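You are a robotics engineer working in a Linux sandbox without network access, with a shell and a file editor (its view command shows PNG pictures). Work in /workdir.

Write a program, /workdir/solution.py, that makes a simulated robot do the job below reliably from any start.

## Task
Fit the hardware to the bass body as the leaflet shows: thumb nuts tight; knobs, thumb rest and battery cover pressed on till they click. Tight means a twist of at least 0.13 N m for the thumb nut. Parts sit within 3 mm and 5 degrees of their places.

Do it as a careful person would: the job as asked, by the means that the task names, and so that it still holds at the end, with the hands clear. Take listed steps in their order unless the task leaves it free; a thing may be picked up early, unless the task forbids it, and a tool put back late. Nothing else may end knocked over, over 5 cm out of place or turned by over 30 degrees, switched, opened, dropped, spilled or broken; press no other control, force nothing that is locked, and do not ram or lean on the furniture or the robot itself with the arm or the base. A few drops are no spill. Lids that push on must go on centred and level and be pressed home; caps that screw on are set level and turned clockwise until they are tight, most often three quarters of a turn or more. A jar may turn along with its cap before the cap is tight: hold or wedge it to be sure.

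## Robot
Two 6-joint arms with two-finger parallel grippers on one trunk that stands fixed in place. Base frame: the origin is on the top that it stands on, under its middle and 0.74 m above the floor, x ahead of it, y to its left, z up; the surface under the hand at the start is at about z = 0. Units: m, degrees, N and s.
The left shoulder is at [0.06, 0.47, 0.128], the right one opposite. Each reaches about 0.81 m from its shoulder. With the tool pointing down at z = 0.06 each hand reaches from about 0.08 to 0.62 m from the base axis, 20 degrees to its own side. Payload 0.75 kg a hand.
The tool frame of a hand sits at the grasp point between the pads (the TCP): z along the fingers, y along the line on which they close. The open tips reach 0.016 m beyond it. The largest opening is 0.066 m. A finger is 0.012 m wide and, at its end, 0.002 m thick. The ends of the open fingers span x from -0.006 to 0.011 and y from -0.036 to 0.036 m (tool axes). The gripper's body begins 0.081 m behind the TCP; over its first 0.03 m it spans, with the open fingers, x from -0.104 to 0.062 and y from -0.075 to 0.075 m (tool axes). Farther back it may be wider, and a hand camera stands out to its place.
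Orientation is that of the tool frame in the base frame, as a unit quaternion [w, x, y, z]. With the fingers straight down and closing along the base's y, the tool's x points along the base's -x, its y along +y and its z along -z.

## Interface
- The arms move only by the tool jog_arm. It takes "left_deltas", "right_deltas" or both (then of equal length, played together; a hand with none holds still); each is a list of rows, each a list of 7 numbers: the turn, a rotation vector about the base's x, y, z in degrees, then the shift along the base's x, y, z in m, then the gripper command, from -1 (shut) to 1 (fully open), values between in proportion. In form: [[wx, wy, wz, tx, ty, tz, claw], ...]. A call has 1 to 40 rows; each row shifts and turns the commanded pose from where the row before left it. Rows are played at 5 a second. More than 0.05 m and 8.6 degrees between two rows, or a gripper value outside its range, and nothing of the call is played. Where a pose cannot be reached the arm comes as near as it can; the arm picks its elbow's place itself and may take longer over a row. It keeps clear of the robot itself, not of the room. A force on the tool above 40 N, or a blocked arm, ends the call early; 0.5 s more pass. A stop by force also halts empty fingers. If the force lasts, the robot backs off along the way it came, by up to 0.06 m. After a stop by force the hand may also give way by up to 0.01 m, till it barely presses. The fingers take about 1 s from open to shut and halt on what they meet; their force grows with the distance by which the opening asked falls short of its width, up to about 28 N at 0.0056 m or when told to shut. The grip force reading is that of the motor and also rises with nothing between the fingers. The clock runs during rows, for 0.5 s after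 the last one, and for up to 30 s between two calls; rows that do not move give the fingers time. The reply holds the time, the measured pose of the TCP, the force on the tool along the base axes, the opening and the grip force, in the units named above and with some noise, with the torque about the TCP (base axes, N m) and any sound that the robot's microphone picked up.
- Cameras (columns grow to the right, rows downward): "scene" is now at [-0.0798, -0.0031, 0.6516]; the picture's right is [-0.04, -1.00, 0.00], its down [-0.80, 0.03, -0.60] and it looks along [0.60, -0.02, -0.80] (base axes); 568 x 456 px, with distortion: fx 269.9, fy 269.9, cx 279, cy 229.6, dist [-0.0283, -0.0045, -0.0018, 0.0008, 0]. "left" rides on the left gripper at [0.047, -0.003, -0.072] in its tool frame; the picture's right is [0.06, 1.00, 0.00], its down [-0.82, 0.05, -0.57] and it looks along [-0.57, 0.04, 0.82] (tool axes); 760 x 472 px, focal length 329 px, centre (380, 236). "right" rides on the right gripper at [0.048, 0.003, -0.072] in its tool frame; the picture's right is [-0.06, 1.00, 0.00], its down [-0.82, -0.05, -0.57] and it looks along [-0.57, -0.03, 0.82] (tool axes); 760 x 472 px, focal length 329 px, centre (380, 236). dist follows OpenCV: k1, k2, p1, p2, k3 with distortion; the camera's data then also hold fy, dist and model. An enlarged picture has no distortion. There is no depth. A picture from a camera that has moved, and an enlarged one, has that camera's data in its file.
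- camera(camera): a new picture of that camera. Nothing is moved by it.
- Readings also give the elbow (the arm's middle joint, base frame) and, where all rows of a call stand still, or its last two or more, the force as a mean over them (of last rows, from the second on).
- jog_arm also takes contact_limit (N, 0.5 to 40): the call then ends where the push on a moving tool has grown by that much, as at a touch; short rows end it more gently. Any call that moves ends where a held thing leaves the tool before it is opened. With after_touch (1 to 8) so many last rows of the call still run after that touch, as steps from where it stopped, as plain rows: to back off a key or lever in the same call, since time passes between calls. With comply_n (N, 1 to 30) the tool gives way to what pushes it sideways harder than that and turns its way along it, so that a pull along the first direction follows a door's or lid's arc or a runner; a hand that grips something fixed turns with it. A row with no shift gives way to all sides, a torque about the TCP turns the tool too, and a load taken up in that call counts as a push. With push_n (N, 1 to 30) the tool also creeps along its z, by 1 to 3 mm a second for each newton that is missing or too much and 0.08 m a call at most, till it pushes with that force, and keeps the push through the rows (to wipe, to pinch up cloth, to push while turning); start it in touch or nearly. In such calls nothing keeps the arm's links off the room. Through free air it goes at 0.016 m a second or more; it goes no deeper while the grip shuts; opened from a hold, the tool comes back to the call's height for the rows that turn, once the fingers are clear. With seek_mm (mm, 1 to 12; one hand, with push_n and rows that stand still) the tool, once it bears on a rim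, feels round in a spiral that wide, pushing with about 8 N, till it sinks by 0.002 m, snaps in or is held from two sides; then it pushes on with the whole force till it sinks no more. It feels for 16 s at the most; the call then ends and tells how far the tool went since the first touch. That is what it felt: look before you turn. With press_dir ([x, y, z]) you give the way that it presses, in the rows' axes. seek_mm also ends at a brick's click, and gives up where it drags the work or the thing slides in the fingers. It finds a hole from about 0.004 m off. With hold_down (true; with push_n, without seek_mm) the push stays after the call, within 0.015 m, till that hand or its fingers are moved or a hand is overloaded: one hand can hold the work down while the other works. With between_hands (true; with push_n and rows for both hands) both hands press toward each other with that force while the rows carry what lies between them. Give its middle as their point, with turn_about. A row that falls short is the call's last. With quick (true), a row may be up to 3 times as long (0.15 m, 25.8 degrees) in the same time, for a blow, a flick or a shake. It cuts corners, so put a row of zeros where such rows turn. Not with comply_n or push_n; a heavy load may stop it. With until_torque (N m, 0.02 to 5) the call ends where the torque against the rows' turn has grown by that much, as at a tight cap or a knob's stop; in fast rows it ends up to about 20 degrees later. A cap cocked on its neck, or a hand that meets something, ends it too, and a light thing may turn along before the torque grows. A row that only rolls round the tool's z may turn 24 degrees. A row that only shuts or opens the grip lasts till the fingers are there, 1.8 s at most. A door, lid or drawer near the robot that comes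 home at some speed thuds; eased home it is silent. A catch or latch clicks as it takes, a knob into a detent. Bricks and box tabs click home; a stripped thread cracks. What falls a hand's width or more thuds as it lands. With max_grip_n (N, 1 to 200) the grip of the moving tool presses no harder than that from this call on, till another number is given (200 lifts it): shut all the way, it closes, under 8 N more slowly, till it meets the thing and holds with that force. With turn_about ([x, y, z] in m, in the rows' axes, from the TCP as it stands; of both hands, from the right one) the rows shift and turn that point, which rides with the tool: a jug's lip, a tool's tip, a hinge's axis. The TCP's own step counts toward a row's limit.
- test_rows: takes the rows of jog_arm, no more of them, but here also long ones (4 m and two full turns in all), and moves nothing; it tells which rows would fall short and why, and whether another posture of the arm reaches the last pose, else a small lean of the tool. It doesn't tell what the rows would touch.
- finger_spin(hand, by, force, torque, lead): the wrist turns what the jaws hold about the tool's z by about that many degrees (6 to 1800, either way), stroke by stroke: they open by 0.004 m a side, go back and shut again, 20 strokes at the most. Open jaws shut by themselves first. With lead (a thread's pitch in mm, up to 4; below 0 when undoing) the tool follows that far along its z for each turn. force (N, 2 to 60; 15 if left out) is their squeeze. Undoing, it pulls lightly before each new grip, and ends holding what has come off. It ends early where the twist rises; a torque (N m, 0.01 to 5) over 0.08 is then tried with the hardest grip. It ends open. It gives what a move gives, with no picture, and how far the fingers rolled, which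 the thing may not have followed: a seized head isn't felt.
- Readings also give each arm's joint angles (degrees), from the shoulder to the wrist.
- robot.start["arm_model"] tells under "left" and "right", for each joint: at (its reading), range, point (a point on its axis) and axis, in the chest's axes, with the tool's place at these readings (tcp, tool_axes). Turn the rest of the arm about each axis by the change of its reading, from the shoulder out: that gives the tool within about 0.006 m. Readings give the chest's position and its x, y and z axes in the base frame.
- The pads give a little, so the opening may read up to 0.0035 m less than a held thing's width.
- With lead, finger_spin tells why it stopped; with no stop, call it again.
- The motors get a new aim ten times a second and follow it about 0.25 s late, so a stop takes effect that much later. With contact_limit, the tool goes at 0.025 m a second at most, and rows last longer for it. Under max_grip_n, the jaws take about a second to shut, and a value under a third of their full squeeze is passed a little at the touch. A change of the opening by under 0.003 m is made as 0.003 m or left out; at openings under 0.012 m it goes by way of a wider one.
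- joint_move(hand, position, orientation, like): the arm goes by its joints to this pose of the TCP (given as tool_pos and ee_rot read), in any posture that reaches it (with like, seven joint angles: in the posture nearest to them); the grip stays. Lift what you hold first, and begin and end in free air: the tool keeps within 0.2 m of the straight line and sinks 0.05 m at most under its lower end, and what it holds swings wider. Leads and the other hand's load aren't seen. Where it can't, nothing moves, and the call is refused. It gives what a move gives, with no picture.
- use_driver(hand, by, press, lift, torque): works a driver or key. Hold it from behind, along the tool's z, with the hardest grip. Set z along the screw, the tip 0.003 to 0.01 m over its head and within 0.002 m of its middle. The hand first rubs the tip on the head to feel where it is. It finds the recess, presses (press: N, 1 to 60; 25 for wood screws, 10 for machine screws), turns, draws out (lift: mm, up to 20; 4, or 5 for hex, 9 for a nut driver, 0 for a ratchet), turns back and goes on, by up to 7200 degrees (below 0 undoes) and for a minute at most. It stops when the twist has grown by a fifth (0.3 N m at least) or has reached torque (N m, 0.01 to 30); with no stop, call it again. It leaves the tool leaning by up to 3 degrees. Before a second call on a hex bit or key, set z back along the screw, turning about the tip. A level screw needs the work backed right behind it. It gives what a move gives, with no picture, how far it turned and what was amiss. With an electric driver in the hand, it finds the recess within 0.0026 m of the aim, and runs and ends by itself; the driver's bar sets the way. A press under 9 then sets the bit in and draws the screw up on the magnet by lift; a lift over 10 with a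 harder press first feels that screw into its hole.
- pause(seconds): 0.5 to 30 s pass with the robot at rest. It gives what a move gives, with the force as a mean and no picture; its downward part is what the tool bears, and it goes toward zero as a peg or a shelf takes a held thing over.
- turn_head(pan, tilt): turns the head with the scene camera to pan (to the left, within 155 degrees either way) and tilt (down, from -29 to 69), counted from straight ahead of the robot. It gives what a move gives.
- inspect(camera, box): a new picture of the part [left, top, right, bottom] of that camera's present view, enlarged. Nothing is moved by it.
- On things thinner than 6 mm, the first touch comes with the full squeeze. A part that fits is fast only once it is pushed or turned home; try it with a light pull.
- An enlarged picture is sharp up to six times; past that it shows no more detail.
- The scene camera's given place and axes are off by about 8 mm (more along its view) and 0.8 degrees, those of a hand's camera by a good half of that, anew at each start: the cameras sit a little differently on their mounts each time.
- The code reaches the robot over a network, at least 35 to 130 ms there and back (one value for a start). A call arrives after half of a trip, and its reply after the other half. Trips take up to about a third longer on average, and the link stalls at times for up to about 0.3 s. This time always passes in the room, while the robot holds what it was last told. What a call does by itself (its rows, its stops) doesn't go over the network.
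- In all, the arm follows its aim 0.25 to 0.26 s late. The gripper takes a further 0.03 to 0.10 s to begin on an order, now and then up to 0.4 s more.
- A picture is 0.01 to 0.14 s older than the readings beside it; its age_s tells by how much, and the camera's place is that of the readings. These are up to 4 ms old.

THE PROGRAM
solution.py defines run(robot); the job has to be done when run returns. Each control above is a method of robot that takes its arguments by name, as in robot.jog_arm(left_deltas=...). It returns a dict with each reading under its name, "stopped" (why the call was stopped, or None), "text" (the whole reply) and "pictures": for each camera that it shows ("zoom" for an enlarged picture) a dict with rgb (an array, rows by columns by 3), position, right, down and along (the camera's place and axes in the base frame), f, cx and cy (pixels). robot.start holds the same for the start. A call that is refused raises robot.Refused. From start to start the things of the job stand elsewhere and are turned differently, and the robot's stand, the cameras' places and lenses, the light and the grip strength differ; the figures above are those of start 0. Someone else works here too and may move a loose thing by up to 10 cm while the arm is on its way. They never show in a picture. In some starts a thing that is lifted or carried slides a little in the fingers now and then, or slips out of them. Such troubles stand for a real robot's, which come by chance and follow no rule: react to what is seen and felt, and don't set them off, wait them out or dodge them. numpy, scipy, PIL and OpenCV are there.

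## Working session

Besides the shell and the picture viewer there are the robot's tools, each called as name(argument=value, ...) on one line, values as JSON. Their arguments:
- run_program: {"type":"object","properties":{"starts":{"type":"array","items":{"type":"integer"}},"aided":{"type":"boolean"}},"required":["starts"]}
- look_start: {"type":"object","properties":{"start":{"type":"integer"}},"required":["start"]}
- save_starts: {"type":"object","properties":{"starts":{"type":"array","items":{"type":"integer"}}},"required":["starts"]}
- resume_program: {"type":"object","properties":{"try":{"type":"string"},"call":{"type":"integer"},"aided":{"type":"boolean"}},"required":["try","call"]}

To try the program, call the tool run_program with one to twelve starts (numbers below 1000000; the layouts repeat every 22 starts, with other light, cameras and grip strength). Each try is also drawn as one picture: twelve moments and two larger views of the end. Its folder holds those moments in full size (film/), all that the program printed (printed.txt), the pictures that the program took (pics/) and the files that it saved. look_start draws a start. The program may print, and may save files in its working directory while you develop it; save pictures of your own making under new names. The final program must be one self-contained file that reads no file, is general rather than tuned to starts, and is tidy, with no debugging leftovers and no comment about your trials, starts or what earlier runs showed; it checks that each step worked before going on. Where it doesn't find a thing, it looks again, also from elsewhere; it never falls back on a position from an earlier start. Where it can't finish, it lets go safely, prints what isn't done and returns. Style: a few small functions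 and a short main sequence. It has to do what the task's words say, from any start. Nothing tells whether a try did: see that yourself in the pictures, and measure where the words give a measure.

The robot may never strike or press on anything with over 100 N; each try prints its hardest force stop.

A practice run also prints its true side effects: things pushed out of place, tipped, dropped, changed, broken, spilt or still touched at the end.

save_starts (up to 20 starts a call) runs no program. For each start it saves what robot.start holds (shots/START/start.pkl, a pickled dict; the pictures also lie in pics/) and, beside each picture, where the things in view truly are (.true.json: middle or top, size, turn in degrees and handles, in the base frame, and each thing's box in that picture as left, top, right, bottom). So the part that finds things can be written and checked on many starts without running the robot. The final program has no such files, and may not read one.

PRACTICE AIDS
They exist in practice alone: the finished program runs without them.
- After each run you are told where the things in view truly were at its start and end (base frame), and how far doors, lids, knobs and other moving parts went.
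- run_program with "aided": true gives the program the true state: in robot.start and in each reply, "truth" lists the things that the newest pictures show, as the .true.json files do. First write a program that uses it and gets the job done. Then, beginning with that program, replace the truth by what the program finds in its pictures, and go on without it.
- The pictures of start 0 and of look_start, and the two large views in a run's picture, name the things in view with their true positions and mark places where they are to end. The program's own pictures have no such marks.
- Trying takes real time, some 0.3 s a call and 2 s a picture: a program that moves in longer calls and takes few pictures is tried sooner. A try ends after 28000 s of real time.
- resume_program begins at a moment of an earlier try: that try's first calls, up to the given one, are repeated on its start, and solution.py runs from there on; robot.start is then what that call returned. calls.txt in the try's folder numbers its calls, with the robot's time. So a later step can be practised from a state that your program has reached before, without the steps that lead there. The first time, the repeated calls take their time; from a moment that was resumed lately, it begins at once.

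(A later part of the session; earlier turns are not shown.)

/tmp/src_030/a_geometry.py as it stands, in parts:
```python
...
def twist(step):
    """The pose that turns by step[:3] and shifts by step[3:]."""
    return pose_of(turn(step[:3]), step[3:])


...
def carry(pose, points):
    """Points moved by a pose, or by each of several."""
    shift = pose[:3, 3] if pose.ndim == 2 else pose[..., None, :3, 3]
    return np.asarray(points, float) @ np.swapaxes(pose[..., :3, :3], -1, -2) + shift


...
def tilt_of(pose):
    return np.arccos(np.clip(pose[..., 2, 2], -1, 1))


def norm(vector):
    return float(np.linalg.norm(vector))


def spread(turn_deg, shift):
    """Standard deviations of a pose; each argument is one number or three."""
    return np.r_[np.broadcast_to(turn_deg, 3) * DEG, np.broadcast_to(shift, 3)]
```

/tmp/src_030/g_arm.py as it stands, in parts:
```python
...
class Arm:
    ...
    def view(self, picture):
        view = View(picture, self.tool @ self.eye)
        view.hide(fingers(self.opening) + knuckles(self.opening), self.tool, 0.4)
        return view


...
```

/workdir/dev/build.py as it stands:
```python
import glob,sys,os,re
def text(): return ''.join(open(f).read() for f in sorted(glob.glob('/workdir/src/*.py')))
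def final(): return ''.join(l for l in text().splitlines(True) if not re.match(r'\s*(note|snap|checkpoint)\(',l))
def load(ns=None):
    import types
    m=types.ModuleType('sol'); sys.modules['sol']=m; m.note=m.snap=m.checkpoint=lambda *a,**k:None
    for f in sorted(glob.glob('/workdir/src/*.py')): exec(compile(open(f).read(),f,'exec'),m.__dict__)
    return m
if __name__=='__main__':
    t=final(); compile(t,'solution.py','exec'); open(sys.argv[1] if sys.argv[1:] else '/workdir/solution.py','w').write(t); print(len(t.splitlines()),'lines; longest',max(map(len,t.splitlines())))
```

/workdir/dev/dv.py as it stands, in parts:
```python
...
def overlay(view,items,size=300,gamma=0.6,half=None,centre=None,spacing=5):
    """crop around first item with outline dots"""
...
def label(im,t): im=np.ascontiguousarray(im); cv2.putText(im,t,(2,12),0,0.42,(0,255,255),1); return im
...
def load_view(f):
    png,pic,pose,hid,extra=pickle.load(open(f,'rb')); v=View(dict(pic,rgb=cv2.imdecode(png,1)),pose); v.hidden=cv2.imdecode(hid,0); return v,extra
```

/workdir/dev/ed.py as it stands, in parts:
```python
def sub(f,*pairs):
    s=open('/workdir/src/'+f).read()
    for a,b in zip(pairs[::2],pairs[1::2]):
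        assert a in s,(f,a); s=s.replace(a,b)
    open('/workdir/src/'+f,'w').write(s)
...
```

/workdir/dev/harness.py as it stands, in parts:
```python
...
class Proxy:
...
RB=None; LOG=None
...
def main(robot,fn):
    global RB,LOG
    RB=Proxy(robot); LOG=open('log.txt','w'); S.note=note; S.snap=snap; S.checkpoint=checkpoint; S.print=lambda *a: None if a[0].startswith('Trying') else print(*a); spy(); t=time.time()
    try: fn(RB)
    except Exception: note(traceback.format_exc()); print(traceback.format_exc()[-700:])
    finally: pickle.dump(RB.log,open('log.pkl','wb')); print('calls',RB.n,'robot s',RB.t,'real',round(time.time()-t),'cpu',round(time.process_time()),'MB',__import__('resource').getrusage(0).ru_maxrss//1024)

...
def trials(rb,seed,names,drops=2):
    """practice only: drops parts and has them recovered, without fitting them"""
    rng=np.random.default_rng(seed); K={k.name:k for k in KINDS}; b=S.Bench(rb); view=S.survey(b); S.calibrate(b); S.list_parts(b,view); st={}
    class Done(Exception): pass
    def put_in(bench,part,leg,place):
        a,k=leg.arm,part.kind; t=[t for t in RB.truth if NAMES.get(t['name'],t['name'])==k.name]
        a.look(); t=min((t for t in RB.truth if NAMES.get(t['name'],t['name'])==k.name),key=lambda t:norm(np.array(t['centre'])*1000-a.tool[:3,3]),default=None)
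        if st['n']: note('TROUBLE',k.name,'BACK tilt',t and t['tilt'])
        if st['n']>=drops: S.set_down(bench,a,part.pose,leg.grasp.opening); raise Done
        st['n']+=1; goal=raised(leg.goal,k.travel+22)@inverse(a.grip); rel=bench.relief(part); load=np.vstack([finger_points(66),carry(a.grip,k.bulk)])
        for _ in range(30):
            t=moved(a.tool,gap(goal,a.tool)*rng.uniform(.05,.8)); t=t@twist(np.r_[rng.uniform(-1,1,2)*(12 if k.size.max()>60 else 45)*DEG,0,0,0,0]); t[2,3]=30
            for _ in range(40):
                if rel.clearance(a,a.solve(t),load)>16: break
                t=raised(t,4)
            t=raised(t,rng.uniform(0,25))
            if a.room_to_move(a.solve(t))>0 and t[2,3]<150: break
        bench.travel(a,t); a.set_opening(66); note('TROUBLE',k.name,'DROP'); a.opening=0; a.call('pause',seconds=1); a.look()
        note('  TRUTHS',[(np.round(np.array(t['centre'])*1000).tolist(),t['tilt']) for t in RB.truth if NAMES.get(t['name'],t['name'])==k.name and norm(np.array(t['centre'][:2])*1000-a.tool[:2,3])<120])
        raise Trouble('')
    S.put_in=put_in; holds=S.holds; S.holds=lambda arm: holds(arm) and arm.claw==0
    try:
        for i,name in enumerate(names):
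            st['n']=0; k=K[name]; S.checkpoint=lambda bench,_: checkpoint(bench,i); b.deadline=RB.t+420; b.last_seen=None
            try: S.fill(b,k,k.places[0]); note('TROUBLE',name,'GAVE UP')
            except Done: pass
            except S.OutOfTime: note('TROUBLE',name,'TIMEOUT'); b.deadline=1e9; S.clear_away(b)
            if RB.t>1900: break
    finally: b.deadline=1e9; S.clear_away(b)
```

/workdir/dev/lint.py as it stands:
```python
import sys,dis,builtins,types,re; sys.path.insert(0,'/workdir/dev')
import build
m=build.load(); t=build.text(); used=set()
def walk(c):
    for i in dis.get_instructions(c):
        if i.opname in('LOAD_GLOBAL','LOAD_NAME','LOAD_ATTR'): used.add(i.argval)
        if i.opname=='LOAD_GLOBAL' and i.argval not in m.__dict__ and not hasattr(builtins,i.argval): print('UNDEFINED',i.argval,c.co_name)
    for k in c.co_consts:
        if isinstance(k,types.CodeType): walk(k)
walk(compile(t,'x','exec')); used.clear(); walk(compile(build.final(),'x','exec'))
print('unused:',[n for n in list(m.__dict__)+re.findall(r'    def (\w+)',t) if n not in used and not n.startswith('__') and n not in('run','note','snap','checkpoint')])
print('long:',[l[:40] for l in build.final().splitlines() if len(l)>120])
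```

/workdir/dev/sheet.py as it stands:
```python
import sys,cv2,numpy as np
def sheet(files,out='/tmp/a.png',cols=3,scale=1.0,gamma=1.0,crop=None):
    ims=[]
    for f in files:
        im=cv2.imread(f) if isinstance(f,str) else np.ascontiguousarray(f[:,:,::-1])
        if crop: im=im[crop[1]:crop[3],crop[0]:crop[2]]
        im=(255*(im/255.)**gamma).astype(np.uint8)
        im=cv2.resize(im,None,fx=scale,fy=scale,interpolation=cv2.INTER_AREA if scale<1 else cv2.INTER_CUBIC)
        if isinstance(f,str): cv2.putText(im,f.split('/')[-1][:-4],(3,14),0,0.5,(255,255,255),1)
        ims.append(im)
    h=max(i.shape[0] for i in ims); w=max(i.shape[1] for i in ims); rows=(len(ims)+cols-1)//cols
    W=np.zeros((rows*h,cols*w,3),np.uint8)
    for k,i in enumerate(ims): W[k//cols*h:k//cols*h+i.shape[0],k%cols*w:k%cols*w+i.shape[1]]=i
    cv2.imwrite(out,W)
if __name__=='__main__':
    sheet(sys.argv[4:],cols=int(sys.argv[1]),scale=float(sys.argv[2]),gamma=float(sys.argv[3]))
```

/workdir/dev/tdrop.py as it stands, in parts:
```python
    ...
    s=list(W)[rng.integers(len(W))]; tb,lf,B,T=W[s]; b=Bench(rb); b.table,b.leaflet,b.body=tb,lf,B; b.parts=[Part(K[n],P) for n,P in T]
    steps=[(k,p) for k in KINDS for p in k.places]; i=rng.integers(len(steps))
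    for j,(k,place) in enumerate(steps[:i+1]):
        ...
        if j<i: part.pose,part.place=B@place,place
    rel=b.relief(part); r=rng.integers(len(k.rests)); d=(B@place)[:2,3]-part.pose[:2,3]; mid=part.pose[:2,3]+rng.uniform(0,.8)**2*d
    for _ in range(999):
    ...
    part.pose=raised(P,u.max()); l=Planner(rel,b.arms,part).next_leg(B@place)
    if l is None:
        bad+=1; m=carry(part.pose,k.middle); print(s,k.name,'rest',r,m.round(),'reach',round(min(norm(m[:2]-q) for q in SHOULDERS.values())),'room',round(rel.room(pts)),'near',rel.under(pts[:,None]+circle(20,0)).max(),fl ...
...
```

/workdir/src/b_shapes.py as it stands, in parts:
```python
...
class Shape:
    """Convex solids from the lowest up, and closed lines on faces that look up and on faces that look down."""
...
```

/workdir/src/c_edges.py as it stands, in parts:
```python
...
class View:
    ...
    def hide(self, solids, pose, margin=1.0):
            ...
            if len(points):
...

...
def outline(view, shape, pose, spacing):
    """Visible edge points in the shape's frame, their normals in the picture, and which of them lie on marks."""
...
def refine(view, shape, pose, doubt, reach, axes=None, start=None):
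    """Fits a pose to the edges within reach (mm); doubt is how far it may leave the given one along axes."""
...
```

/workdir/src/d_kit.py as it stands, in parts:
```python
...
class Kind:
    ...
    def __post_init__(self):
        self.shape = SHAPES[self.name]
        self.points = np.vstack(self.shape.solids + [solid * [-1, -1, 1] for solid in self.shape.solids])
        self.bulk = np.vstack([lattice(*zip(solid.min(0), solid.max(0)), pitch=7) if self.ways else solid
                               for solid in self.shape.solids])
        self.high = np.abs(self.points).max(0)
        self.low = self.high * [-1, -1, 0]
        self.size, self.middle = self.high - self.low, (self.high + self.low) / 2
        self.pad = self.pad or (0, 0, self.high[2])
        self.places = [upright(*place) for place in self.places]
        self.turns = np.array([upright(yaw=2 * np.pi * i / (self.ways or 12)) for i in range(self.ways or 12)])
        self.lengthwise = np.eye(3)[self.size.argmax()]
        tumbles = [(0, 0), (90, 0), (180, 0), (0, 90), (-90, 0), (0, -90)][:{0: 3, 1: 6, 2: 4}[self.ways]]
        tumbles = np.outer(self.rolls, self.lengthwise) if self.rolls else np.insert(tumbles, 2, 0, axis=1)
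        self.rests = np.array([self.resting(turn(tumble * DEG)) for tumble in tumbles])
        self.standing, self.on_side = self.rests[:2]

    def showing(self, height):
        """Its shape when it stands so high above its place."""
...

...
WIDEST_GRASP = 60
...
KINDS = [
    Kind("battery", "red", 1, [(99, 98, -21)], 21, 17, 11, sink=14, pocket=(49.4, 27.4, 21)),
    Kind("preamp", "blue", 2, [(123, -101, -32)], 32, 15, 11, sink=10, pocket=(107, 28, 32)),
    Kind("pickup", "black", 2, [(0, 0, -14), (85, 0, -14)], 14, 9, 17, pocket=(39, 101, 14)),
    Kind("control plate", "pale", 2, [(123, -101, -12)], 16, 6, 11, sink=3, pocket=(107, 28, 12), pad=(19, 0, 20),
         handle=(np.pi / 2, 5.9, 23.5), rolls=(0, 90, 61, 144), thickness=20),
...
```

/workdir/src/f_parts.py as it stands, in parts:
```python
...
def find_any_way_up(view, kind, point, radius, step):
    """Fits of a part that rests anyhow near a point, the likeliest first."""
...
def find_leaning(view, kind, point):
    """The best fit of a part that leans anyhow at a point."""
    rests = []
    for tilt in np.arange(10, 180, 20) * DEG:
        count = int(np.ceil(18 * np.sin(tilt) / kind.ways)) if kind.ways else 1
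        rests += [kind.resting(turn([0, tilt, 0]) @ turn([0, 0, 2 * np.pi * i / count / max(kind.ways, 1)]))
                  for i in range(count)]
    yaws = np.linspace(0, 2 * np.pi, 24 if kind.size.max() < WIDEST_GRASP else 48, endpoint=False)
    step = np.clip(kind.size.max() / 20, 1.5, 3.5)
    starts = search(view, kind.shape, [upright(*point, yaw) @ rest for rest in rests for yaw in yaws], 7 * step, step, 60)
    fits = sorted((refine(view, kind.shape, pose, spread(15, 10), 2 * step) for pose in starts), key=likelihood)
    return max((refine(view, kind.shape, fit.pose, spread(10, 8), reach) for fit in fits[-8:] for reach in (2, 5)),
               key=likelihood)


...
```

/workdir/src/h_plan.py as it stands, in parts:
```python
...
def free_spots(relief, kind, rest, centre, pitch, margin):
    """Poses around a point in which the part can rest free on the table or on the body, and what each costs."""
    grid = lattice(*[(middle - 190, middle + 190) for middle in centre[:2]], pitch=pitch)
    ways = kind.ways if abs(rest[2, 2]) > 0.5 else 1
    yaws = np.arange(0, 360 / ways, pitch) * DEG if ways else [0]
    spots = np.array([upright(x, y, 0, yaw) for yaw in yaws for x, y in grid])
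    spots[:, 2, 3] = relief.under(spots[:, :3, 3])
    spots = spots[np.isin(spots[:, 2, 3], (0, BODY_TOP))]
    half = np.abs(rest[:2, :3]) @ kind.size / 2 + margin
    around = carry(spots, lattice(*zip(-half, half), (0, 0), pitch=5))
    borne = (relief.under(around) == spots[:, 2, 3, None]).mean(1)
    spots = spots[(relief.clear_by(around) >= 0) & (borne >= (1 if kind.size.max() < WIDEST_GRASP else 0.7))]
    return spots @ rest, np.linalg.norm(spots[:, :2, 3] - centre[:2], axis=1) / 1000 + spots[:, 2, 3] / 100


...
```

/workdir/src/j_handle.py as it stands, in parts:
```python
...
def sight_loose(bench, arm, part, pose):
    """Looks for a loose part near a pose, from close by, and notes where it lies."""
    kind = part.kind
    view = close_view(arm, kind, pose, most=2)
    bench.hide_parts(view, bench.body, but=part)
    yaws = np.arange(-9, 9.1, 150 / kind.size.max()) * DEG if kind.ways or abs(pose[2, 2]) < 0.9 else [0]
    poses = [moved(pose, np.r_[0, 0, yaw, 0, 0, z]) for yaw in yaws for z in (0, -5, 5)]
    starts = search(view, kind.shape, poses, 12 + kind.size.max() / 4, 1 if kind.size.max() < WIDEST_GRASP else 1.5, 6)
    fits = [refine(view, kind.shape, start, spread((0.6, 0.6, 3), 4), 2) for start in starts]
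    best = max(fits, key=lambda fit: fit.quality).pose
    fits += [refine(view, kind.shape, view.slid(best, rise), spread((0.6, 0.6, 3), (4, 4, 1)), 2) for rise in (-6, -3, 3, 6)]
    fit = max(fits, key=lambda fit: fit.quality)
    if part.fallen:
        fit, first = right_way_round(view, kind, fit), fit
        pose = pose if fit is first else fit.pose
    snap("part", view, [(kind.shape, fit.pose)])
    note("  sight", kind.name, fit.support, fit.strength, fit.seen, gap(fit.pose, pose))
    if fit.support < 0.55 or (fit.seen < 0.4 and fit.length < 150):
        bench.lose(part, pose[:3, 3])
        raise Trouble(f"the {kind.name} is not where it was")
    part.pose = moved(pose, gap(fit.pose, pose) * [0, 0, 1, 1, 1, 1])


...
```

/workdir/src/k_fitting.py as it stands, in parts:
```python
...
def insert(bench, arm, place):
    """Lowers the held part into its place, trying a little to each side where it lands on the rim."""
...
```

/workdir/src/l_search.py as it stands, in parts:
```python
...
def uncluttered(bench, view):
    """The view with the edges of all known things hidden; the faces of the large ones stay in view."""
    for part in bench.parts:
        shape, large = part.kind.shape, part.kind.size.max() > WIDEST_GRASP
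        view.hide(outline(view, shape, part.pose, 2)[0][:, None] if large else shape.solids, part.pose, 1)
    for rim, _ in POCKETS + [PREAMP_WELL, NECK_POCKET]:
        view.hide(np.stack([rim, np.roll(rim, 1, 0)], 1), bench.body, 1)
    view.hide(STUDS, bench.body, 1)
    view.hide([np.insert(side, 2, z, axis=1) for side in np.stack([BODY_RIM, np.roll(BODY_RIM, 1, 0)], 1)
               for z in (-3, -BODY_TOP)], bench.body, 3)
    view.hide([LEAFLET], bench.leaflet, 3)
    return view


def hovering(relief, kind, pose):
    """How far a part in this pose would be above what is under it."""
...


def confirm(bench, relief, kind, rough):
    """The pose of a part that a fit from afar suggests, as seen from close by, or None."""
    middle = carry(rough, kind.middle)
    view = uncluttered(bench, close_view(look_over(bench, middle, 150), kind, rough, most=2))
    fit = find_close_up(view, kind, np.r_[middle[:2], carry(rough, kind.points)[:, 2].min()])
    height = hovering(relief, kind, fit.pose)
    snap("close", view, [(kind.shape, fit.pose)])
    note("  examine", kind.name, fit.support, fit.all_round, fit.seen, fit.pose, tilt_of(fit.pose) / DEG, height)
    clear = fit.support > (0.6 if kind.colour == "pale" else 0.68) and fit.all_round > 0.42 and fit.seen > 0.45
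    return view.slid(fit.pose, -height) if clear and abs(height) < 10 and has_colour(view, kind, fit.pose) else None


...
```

View /tmp/a.png

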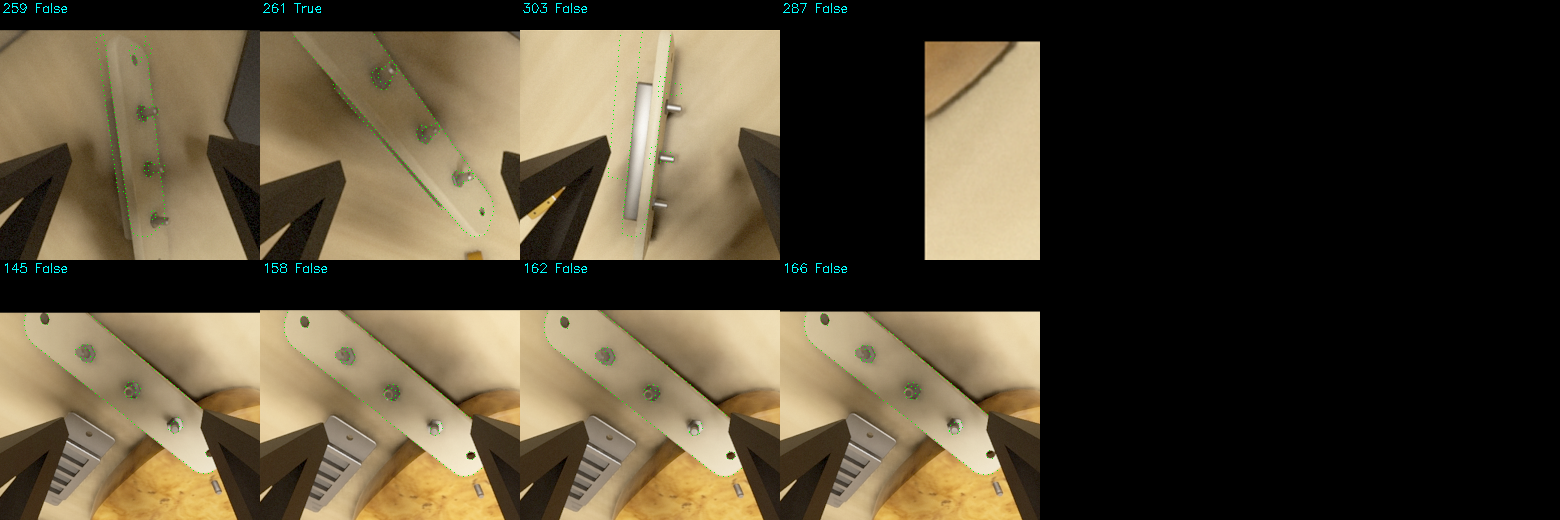

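```bash
cd /workdir/dev; python3 - <<'P'
from ed import *
sub('d_kit.py','''        self.lengthwise = np''','''        self.long, self.lengthwise = self.size.max() > WIDEST_GRASP, np''','''WIDEST_GRASP, np = np''' if 0 else '''WIDEST_GRASP, np.eye''','''WIDEST_GRASP, np.eye''')
sub('l_search.py','''    height = hovering(relief, kind, fit.pose)
''','''    height = 0 if kind.long else hovering(relief, kind, fit.pose)
''','''        shape, large = part.kind.shape, part.kind.size.max() > WIDEST_GRASP
        view.hide(outline(view, shape, part.pose, 2)[0][:, None] if large else''','''        shape = part.kind.shape
        view.hide(outline(view, shape, part.pose, 2)[0][:, None] if part.kind.long else''','the large ones','the long ones')
sub('f_parts.py','24 if kind.size.max() < WIDEST_GRASP else 48','48 if kind.long else 24')
sub('h_plan.py','(1 if kind.size.max() < WIDEST_GRASP else 0.7)','(0.7 if kind.long else 1)')
sub('j_handle.py','1 if kind.size.max() < WIDEST_GRASP else 1.5','1.5 if kind.long else 1')
P
python3 lint.py; cat > tex2.py <<'P'
# first-stage search on saved examine views: tex2.py RUN kind radius calls...
from dv import *
run,name,r=sys.argv[1:4]; r=float(r); kind={k.name:k for k in KINDS}[name]; ims=[]
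for n in sys.argv[4:]:
    v,ex=load_view(glob.glob(f'/workdir/runs/{run}/view_{int(n):04d}_*')[0]); d=160+r; p=carry(v.pose,(0,-.3*d,d)); t=time.time()
    fits=sorted(find_any_way_up(v,kind,np.r_[p[:2],0],r,2),key=lambda f:-f.evidence)
    print(n,p.round(),round(time.time()-t),[(round(f.support,2),round(f.all_round,2),round(f.evidence),round(tilt_of(f.pose)/DEG),carry(f.pose,kind.middle).round()) for f in fits[:2]])
    ims.append(label(overlay(v,[(kind.shape,fits[0].pose)],size=380,half=200),n))
sheet(ims,cols=4)
P
python3 tex2.py 030_start27 "control plate" 35 236 247 249 276 287 289 | sed 's/np.float64//g'
```

```text
unused: ['misses', 'crease', 'shortfall', 'misses', 'would_scrape']
long: ['    starts = search(view, kind.shape, [u', '    flat = right_way_round(view, kind, r', '        self.call("joint_move", hand=sel', '        stopped = self.play([np.zeros(6)', '                    onward = np.minimum(', '    joints = arm.solve(np.array([moved(t', '    fits += [refine(view, kind.shape, vi', '        own += costs + relief.cramp(arm,']
236 [ 290. -489.   -4.] 4 [((0.31), (0.12), -83, 142, array([ 269., -507.,   12.])), ((0.28), (0.14), -86, 143, array([ 278., -487.,   15.]))]
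247 [ 246. -504.    5.] 4 [((0.68), (0.49), 156, 61, array([ 228., -514.,   18.])), ((0.68), (0.49), 152, 61, array([ 228., -514.,   18.]))]
249 [ 227. -522.    1.] 4 [((0.62), (0.54), 134, 61, array([ 228., -514.,   18.])), ((0.62), (0.54), 133, 61, array([ 228., -514.,   18.]))]
276 [ 105. -219.    1.] 4 [((0.65), (0.46), 93, 90, array([ 104., -217.,   15.])), ((0.38), (0.36), -17, 69, array([ 100., -221.,   17.]))]
287 [  90. -198.   -8.] 3 [((0.65), (0.51), 87, 87, array([ 103., -218.,   11.])), ((0.64), (0.4), 72, 82, array([ 106., -223.,   17.]))]
289 [ 251. -517.    5.] 4 [((0.13), (0.1), -146, 87, array([ 273., -492.,   20.])), ((0.15), (0.1), -146, 88, array([ 273., -504.,   18.]))]
```

View /tmp/a.png

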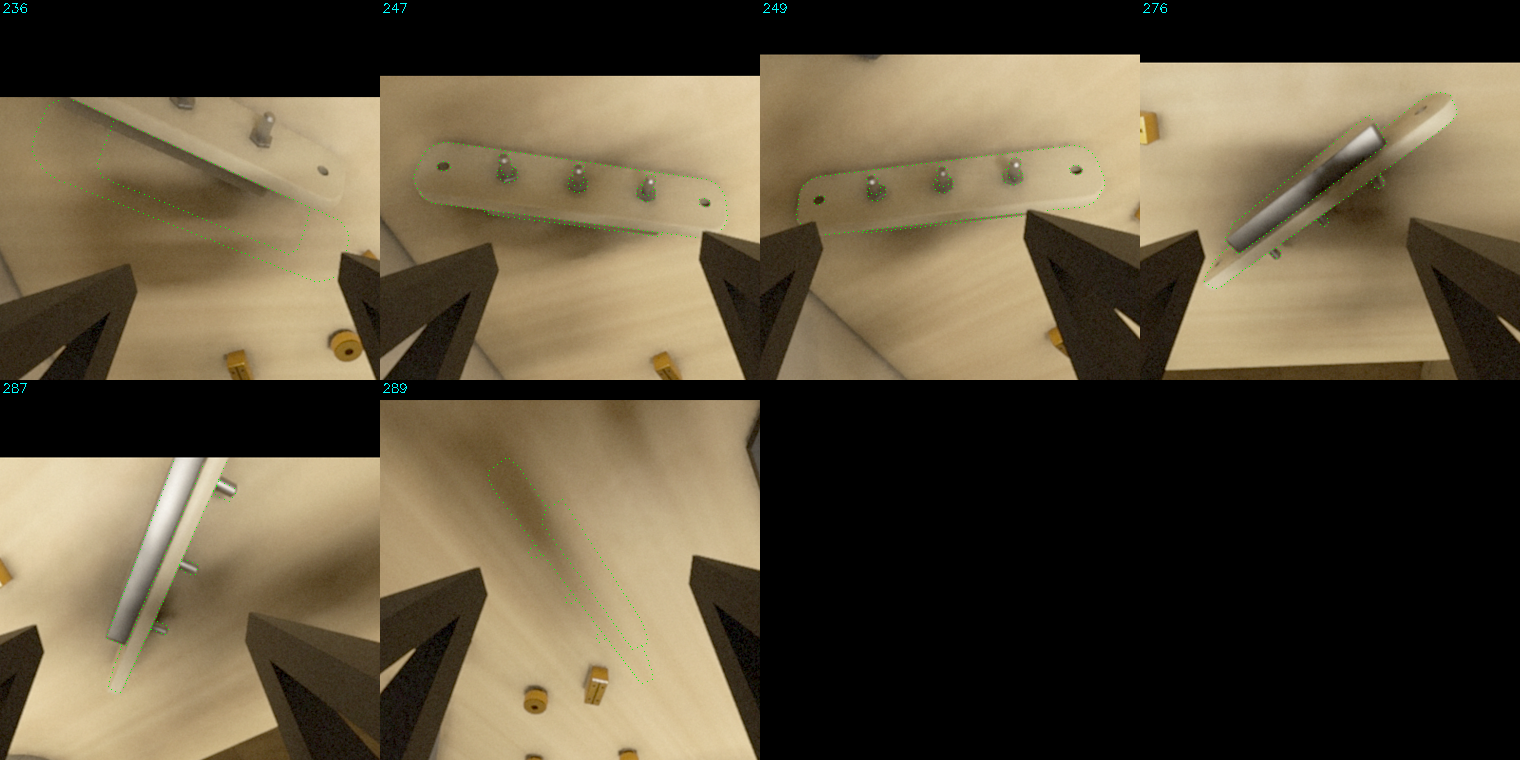

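```bash
cd /workdir/dev; cat > /tmp/t5.py <<'P'
import sys; sys.path.insert(0,'/workdir/dev')
from dv import *
K={k.name:k for k in KINDS}; kind=K['control plate']; old=Shape(kind.shape.solids[1:],kind.shape.marks)
for typ in ('part','held','fitted'):
  out=[]
  for f in sorted(glob.glob(f'/workdir/runs/030*/view_0[123]*_{typ}.pkl')+glob.glob(f'/workdir/runs/028*/view_0[123]*_{typ}.pkl')):
    ex=pickle.load(open(f,'rb'))[4]
    if ex[0] not in (['control plate'],[]): continue
    v,ex=load_view(f); p=ex[1][0]; a=refine(v,old,p,spread(1,3),1.5)
    if a.support<0.55: continue
    b=refine(v,kind.showing(0) if typ=='fitted' else kind.shape,p,spread(1,3),1.5); out.append(f'{a.support:.2f}>{b.support:.2f}({norm(gap(a.pose,b.pose)[3:]):.1f})')
  print(typ,' '.join(out[:26]))
P
python3 /tmp/t5.py; sed -e 's/i=rng.integers(len(steps))/i=rng.integers(4,6)/; s/r=rng.integers(len(k.rests))/r=rng.integers(1,len(k.rests))/; s/    if l is None:/    print(k.name,r,l and (l.purpose,l.arm.hand,round(l.cost,1),round(lean_of(l.start@l.grasp.tool)\/DEG),round(lean_of(l.goal@l.grasp.tool)\/DEG)),round(time.time()-T0))\n    if l is None:/' tdrop.py > tdrop2.py; python3 tdrop2.py 1 24
```

```text
part 0.73>0.73(0.0) 0.73>0.73(0.0) 0.73>0.73(0.0) 0.69>0.69(0.0) 0.76>0.76(0.0) 0.77>0.77(0.0) 0.77>0.77(0.0) 0.79>0.79(0.0) 0.77>0.77(0.0) 0.74>0.74(0.0) 0.70>0.70(0.0) 0.72>0.72(0.0) 0.80>0.79(0.6) 0.78>0.78(0.0) 0.77>0.77(0.0) 0.78>0.78(0.0) 0.76>0.76(0.0) 0.64>0.64(0.0)
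held 0.66>0.66(0.0) 0.65>0.65(0.0) 0.63>0.47(11.8) 0.64>0.52(9.5) 0.63>0.50(11.3) 0.63>0.53(11.2) 0.73>0.73(0.0) 0.73>0.73(0.0) 0.67>0.67(0.0) 0.72>0.72(0.0) 0.55>0.55(0.0) 0.77>0.77(0.0) 0.70>0.70(0.0) 0.73>0.73(0.0) 0.74>0.74(0.0) 0.72>0.72(0.0) 0.72>0.72(0.0) 0.72>0.72(0.0) 0.70>0.70(0.0) 0.71>0.71(0.0) 0.68>0.68(0.0) 0.72>0.72(0.0) 0.63>0.63(0.0) 0.64>0.64(0.0) 0.68>0.68(0.0) 0.69>0.69(0.0)
fitted 0.76>0.76(0.0) 0.81>0.81(0.0) 0.76>0.76(0.0) 0.79>0.79(0.0) 0.79>0.79(0.0) 0.76>0.76(0.0) 0.76>0.76(0.0) 0.71>0.71(0.0) 0.78>0.78(0.0) 0.79>0.79(0.0) 0.81>0.81(0.0) 0.76>0.76(0.0)
bridge plate 2 ('fetch', 'right', np.float64(2.0), 0, 0) 3
control plate 1 ('topple', 'right', np.float64(0.0), 0, 0) 3
bridge plate 1 ('topple', 'right', np.float64(0.1), 0, 0) 3
control plate 3 ('topple', 'right', np.float64(2.2), 54, 0) 4
bridge plate 2 ('fetch', 'right', np.float64(1.9), 0, 0) 6
bridge plate 2 ('fetch', 'right', np.float64(3.7), 22, 22) 9
bridge plate 1 ('topple', 'right', np.float64(0.0), 0, 0) 9
control plate 2 ('topple', 'right', np.float64(4.1), 31, 12) 10
control plate 3 ('topple', 'right', np.float64(5.1), 55, 12) 10
control plate 1 ('topple', 'right', np.float64(0.7), 0, 0) 10
bridge plate 2 ('fetch', 'right', np.float64(2.7), 0, 0) 13
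control plate 1 ('topple', 'right', np.float64(0.0), 0, 0) 13
control plate 2 ('topple', 'right', np.float64(1.4), 29, 0) 13
control plate 1 ('topple', 'right', np.float64(0.0), 0, 0) 13
control plate 2 ('topple', 'right', np.float64(7.5), 37, 24) 13
bridge plate 2 ('fetch', 'right', np.float64(2.2), 0, 0) 16
control plate 2 ('topple', 'right', np.float64(1.2), 29, 0) 16
bridge plate 2 ('fetch', 'right', np.float64(1.9), 0, 0) 19
control plate 3 ('topple', 'right', np.float64(2.3), 54, 0) 20
control plate 2 ('topple', 'right', np.float64(1.2), 29, 0) 20
bridge plate 2 ('fetch', 'right', np.float64(1.9), 0, 0) 23
control plate 3 ('topple', 'right', np.float64(2.2), 54, 0) 23
bridge plate 2 ('fetch', 'right', np.float64(2.6), 0, 0) 26
bridge plate 2 ('fetch', 'right', np.float64(2.5), 0, 0) 28
bad 0 of 24 28 s
```

```bash
cd /workdir/dev; python3 - <<'P'
s=open('harness.py').read()
s=s.replace("t=t@twist(np.r_[rng.uniform(-1,1,2)*(12 if k.size.max()>60 else 45)*DEG,0,0,0,0]); t[2,3]=30","t=t@twist(np.r_[(np.array([rng.choice([-1,1])*rng.uniform(40,58),rng.uniform(-8,8)]) if k.long else rng.uniform(-1,1,2)*45)*DEG,0,0,0,0]); t[2,3]=30")
s=s.replace("""        if st['n']>=drops:""","""        if k.name=='thumb rest' and t and t['tilt']>170: return real(bench,part,leg,place)
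        if st['n']>=(6 if k.name=='thumb rest' else drops):""")
s=s.replace("    class Done(Exception): pass\n","    class Done(Exception): pass\n    real=S.put_in\n")
s=s.replace("b.deadline=RB.t+420","b.deadline=RB.t+(900 if name=='thumb rest' else 520)")
open('harness.py','w').write(s)
P
cat > ../solution.py <<'P'
import sys,os; sys.path.insert(0,'/workdir/dev')
import harness as H
T={48:['knob','thumb nut','saddle','battery','knob','saddle','thumb nut','knob'],
   49:['thumb rest','saddle','knob','thumb nut','battery','preamp','saddle','knob'],
   50:['control plate','bridge plate','control plate','pickup','battery cover','knob','saddle'],
   51:['control plate','pickup','battery','saddle','knob','thumb nut','control plate','battery cover']}
def run(robot):
    n=int(os.getcwd().split('start')[-1].split('/')[0]); H.S.TIME_ALLOWED=3100
    H.main(robot,lambda rb:H.trials(rb,n,T[n]) if n in T else H.S.run(rb))
P
python3 lint.py; timeout 500 python3 tplan.py 3 9 | tail -8 | cut -c1-400
```

```text
unused: ['misses', 'crease', 'shortfall', 'misses', 'would_scrape']
long: ['    starts = search(view, kind.shape, [u', '    flat = right_way_round(view, kind, r', '        self.call("joint_move", hand=sel', '        stopped = self.play([np.zeros(6)', '                    onward = np.minimum(', '    joints = arm.solve(np.array([moved(t', '    fits += [refine(view, kind.shape, vi', '        own += costs + relief.cramp(arm,']
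MB 98
```

run_program(starts=[48,49,50,51], aided=true)

```text
start 48: the program ran to its end; ended at 2008 s after 970 calls; force stops 1, the hardest at 42 N; side effects: none; picture: runs/031_start48/film.png
truly, at the start (base frame, m): bass body middle [0.298, -0.005, 0.028], turned -3.0 degrees; pickup middle [0.541, 0.418, 0.014], turned 111.0 degrees; pickup middle [0.308, 0.29, 0.014], turned -135.0 degrees; preamp module middle [0.349, 0.202, 0.009], turned -163.0 degrees; block battery middle [0.281, 0.438, 0.009], turned -114.0 degrees; bridge plate middle [0.457, -0.282, 0.006], turned 92.0 degrees; saddle middle [0.353, -0.48, 0.009], turned 75.0 degrees; saddle middle [0.151, -0.222, 0.009], turned -117.0 degrees; saddle middle [0.206, -0.242, 0.009], turned -85.0 degrees; saddle middle [0.535, -0.352, 0.009], turned 13.0 degrees; control plate middle [0.227, -0.413, 0.016], turned -109.0 degrees; battery cover middle [0.607, 0.256, 0.006], turned -82.0 degrees; thumb rest middle [0.15, 0.249, 0.008], turned -159.0 degrees; dome knob middle [0.414, 0.358, 0.009], turned -59.0 degrees; dome knob middle [0.552, 0.321, 0.009], turned -28.0 degrees; dome knob middle [0.4, 0.45, 0.009], turned -120.0 degrees
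truly, at the end (base frame, m): bass body middle [0.298, -0.004, 0.028], turned -3.0 degrees; pickup middle [0.541, 0.418, 0.014], turned 111.0 degrees; pickup middle [0.308, 0.29, 0.014], turned -135.0 degrees; preamp module middle [0.349, 0.202, 0.009], turned -163.0 degrees; block battery middle [0.395, 0.358, 0.009], turned 88.0 degrees; bridge plate middle [0.457, -0.282, 0.006], turned 92.0 degrees; saddle middle [0.353, -0.48, 0.009], turned 75.0 degrees; saddle middle [0.151, -0.222, 0.009], turned -117.0 degrees; saddle middle [0.302, -0.016, 0.049], turned -90.0 degrees; saddle middle [0.535, -0.352, 0.009], turned 13.0 degrees; control plate middle [0.227, -0.413, 0.016], turned -109.0 degrees; battery cover middle [0.607, 0.256, 0.006], turned -82.0 degrees; thumb rest middle [0.15, 0.249, 0.008], turned -159.0 degrees; dome knob middle [0.369, -0.103, 0.017], turned -87.0 degrees; dome knob middle [0.552, 0.321, 0.009], turned -28.0 degrees; dome knob middle [0.4, 0.45, 0.009], turned -120.0 degrees
calls 970 robot s 2008.0 real 1556 cpu 323 MB 351

start 49: the program ran to its end; ended at 2065 s after 1125 calls; force stops 0; side effects: none; picture: runs/031_start49/film.png
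truly, at the start (base frame, m): bass body middle [0.367, -0.019, 0.028], turned -87.0 degrees; pickup middle [0.278, 0.248, 0.014], turned -113.0 degrees; pickup middle [0.293, 0.352, 0.014], turned -114.0 degrees; preamp module middle [0.394, 0.45, 0.009], turned 139.0 degrees; block battery middle [0.275, 0.47, 0.009], turned -85.0 degrees; bridge plate middle [0.517, -0.444, 0.006], turned 127.0 degrees; saddle middle [0.156, -0.12, 0.009], turned 79.0 degrees; saddle middle [0.402, -0.499, 0.009], turned -166.0 degrees; saddle middle [0.671, -0.334, 0.009], turned 45.0 degrees; saddle middle [0.325, -0.408, 0.009], turned 43.0 degrees; control plate middle [0.255, -0.527, 0.016], turned -114.0 degrees; battery cover middle [0.496, 0.359, 0.006], turned 148.0 degrees; thumb rest middle [0.425, 0.265, 0.008], turned 6.0 degrees; dome knob middle [0.079, 0.151, 0.009], turned 62.0 degrees; dome knob middle [0.544, 0.241, 0.009], turned -141.0 degrees; dome knob middle [0.374, 0.225, 0.009], turned -97.0 degrees
truly, at the end (base frame, m): bass body middle [0.372, -0.027, 0.028], turned -89.0 degrees; pickup middle [0.278, 0.248, 0.014], turned -113.0 degrees; pickup middle [0.293, 0.352, 0.014], turned -114.0 degrees; preamp module middle [0.378, -0.145, 0.049], turned -178.0 degrees; block battery middle [0.182, -0.076, 0.009], turned -180.0 degrees; bridge plate middle [0.517, -0.444, 0.006], turned 127.0 degrees; saddle middle [0.182, -0.208, 0.009], turned -150.0 degrees; saddle middle [0.402, -0.499, 0.009], turned -166.0 degrees; saddle middle [0.671, -0.334, 0.009], turned 45.0 degrees; saddle middle [0.325, -0.408, 0.009], turned 43.0 degrees; control plate middle [0.255, -0.527, 0.016], turned -114.0 degrees; battery cover middle [0.496, 0.359, 0.006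], turned 148.0 degrees; thumb rest middle [0.446, -0.007, 0.048], turned -87.0 degrees; dome knob middle [0.198, 0.046, 0.009], turned 50.0 degrees; dome knob middle [0.544, 0.241, 0.009], turned -141.0 degrees; dome knob middle [0.374, 0.225, 0.009], turned -97.0 degrees
calls 1125 robot s 2065.2 real 1562 cpu 227 MB 445

start 50: the program ran to its end; ended at 2196 s after 751 calls; force stops 10, the hardest at 51 N; side effects: none; picture: runs/031_start50/film.png
truly, at the start (base frame, m): bass body middle [0.277, 0.001, 0.028], turned -88.0 degrees; pickup middle [0.431, 0.407, 0.014], turned 9.0 degrees; pickup middle [0.33, 0.469, 0.014], turned -111.0 degrees; preamp module middle [0.481, 0.213, 0.009], turned 53.0 degrees; block battery middle [0.236, 0.37, 0.009], turned 180.0 degrees; bridge plate middle [0.229, -0.282, 0.006], turned 73.0 degrees; saddle middle [0.567, -0.333, 0.009], turned -169.0 degrees; saddle middle [0.111, -0.316, 0.009], turned 3.0 degrees; saddle middle [0.588, -0.413, 0.009], turned -94.0 degrees; saddle middle [0.466, -0.444, 0.009], turned 129.0 degrees; control plate middle [0.199, -0.435, 0.016], turned 108.0 degrees; battery cover middle [0.563, 0.284, 0.006], turned 172.0 degrees; thumb rest middle [0.161, 0.245, 0.008], turned 174.0 degrees; dome knob middle [0.447, 0.314, 0.009], turned 134.0 degrees; dome knob middle [0.606, 0.234, 0.009], turned 111.0 degrees; dome knob middle [0.155, 0.316, 0.009], turned -54.0 degrees
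truly, at the end (base frame, m): bass body middle [0.277, 0.0, 0.028], turned -88.0 degrees; pickup middle [0.479, 0.459, 0.05], turned -37.0 degrees; pickup middle [0.33, 0.469, 0.014], turned -111.0 degrees; preamp module middle [0.481, 0.213, 0.009], turned 53.0 degrees; block battery middle [0.236, 0.37, 0.009], turned 180.0 degrees; bridge plate middle [0.233, -0.289, 0.006], turned 73.0 degrees; saddle middle [0.567, -0.333, 0.009], turned -169.0 degrees; saddle middle [0.111, -0.316, 0.009], turned 3.0 degrees; saddle middle [0.588, -0.413, 0.009], turned -94.0 degrees; saddle middle [0.466, -0.444, 0.009], turned 129.0 degrees; control plate middle [0.073, 0.007, 0.016], turned 106.0 degrees; battery cover middle [0.116, 0.104, 0.006], turned -84.0 degrees; thumb rest middle [0.161, 0.245, 0.008], turned 174.0 degrees; dome knob middle [0.447, 0.314, 0.009], turned 134.0 degrees; dome knob middle [0.606, 0.234, 0.009], turned 111.0 degrees; dome knob middle [0.155, 0.316, 0.009], turned -54.0 degrees
calls 751 robot s 2195.8 real 1927 cpu 758 MB 587

start 51: the program ran to its end; ended at 1790 s after 829 calls; force stops 0; side effects: none; picture: runs/031_start51/film.png
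truly, at the start (base frame, m): bass body middle [0.307, 0.054, 0.028], turned -176.0 degrees; pickup middle [0.162, 0.311, 0.014], turned -48.0 degrees; pickup middle [0.236, 0.453, 0.014], turned 66.0 degrees; preamp module middle [0.482, 0.338, 0.009], turned 153.0 degrees; block battery middle [0.352, 0.24, 0.009], turned 6.0 degrees; bridge plate middle [0.431, -0.193, 0.006], turned 106.0 degrees; saddle middle [0.607, -0.335, 0.009], turned -145.0 degrees; saddle middle [0.409, -0.341, 0.009], turned 101.0 degrees; saddle middle [0.275, -0.321, 0.009], turned 119.0 degrees; saddle middle [0.368, -0.472, 0.009], turned -131.0 degrees; control plate middle [0.1, -0.208, 0.016], turned 31.0 degrees; battery cover middle [0.536, 0.472, 0.006], turned -90.0 degrees; thumb rest middle [0.621, 0.395, 0.008], turned -152.0 degrees; dome knob middle [0.583, 0.329, 0.009], turned -153.0 degrees; dome knob middle [0.612, 0.191, 0.009], turned 47.0 degrees; dome knob middle [0.36, 0.347, 0.009], turned 82.0 degrees
truly, at the end (base frame, m): bass body middle [0.306, 0.054, 0.028], turned -176.0 degrees; pickup middle [0.284, 0.25, 0.014], turned -39.0 degrees; pickup middle [0.236, 0.453, 0.014], turned 66.0 degrees; preamp module middle [0.484, 0.338, 0.009], turned 153.0 degrees; block battery middle [0.255, 0.042, 0.035], turned 92.0 degrees; bridge plate middle [0.431, -0.193, 0.006], turned 106.0 degrees; saddle middle [0.607, -0.335, 0.009], turned -145.0 degrees; saddle middle [0.409, -0.341, 0.009], turned 101.0 degrees; saddle middle [0.163, 0.008, 0.049], turned 134.0 degrees; saddle middle [0.368, -0.472, 0.009], turned -131.0 degrees; control plate middle [0.034, 0.225, 0.016], turned 72.0 degrees; battery cover middle [0.285, 0.002, 0.046], turned -180.0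 degrees; thumb rest middle [0.621, 0.395, 0.008], turned -152.0 degrees; dome knob middle [0.583, 0.329, 0.009], turned -153.0 degrees; dome knob middle [0.612, 0.191, 0.009], turned 47.0 degrees; dome knob middle [0.351, 0.211, 0.009], turned 109.0 degrees
calls 829 robot s 1789.8 real 1510 cpu 412 MB 578
```

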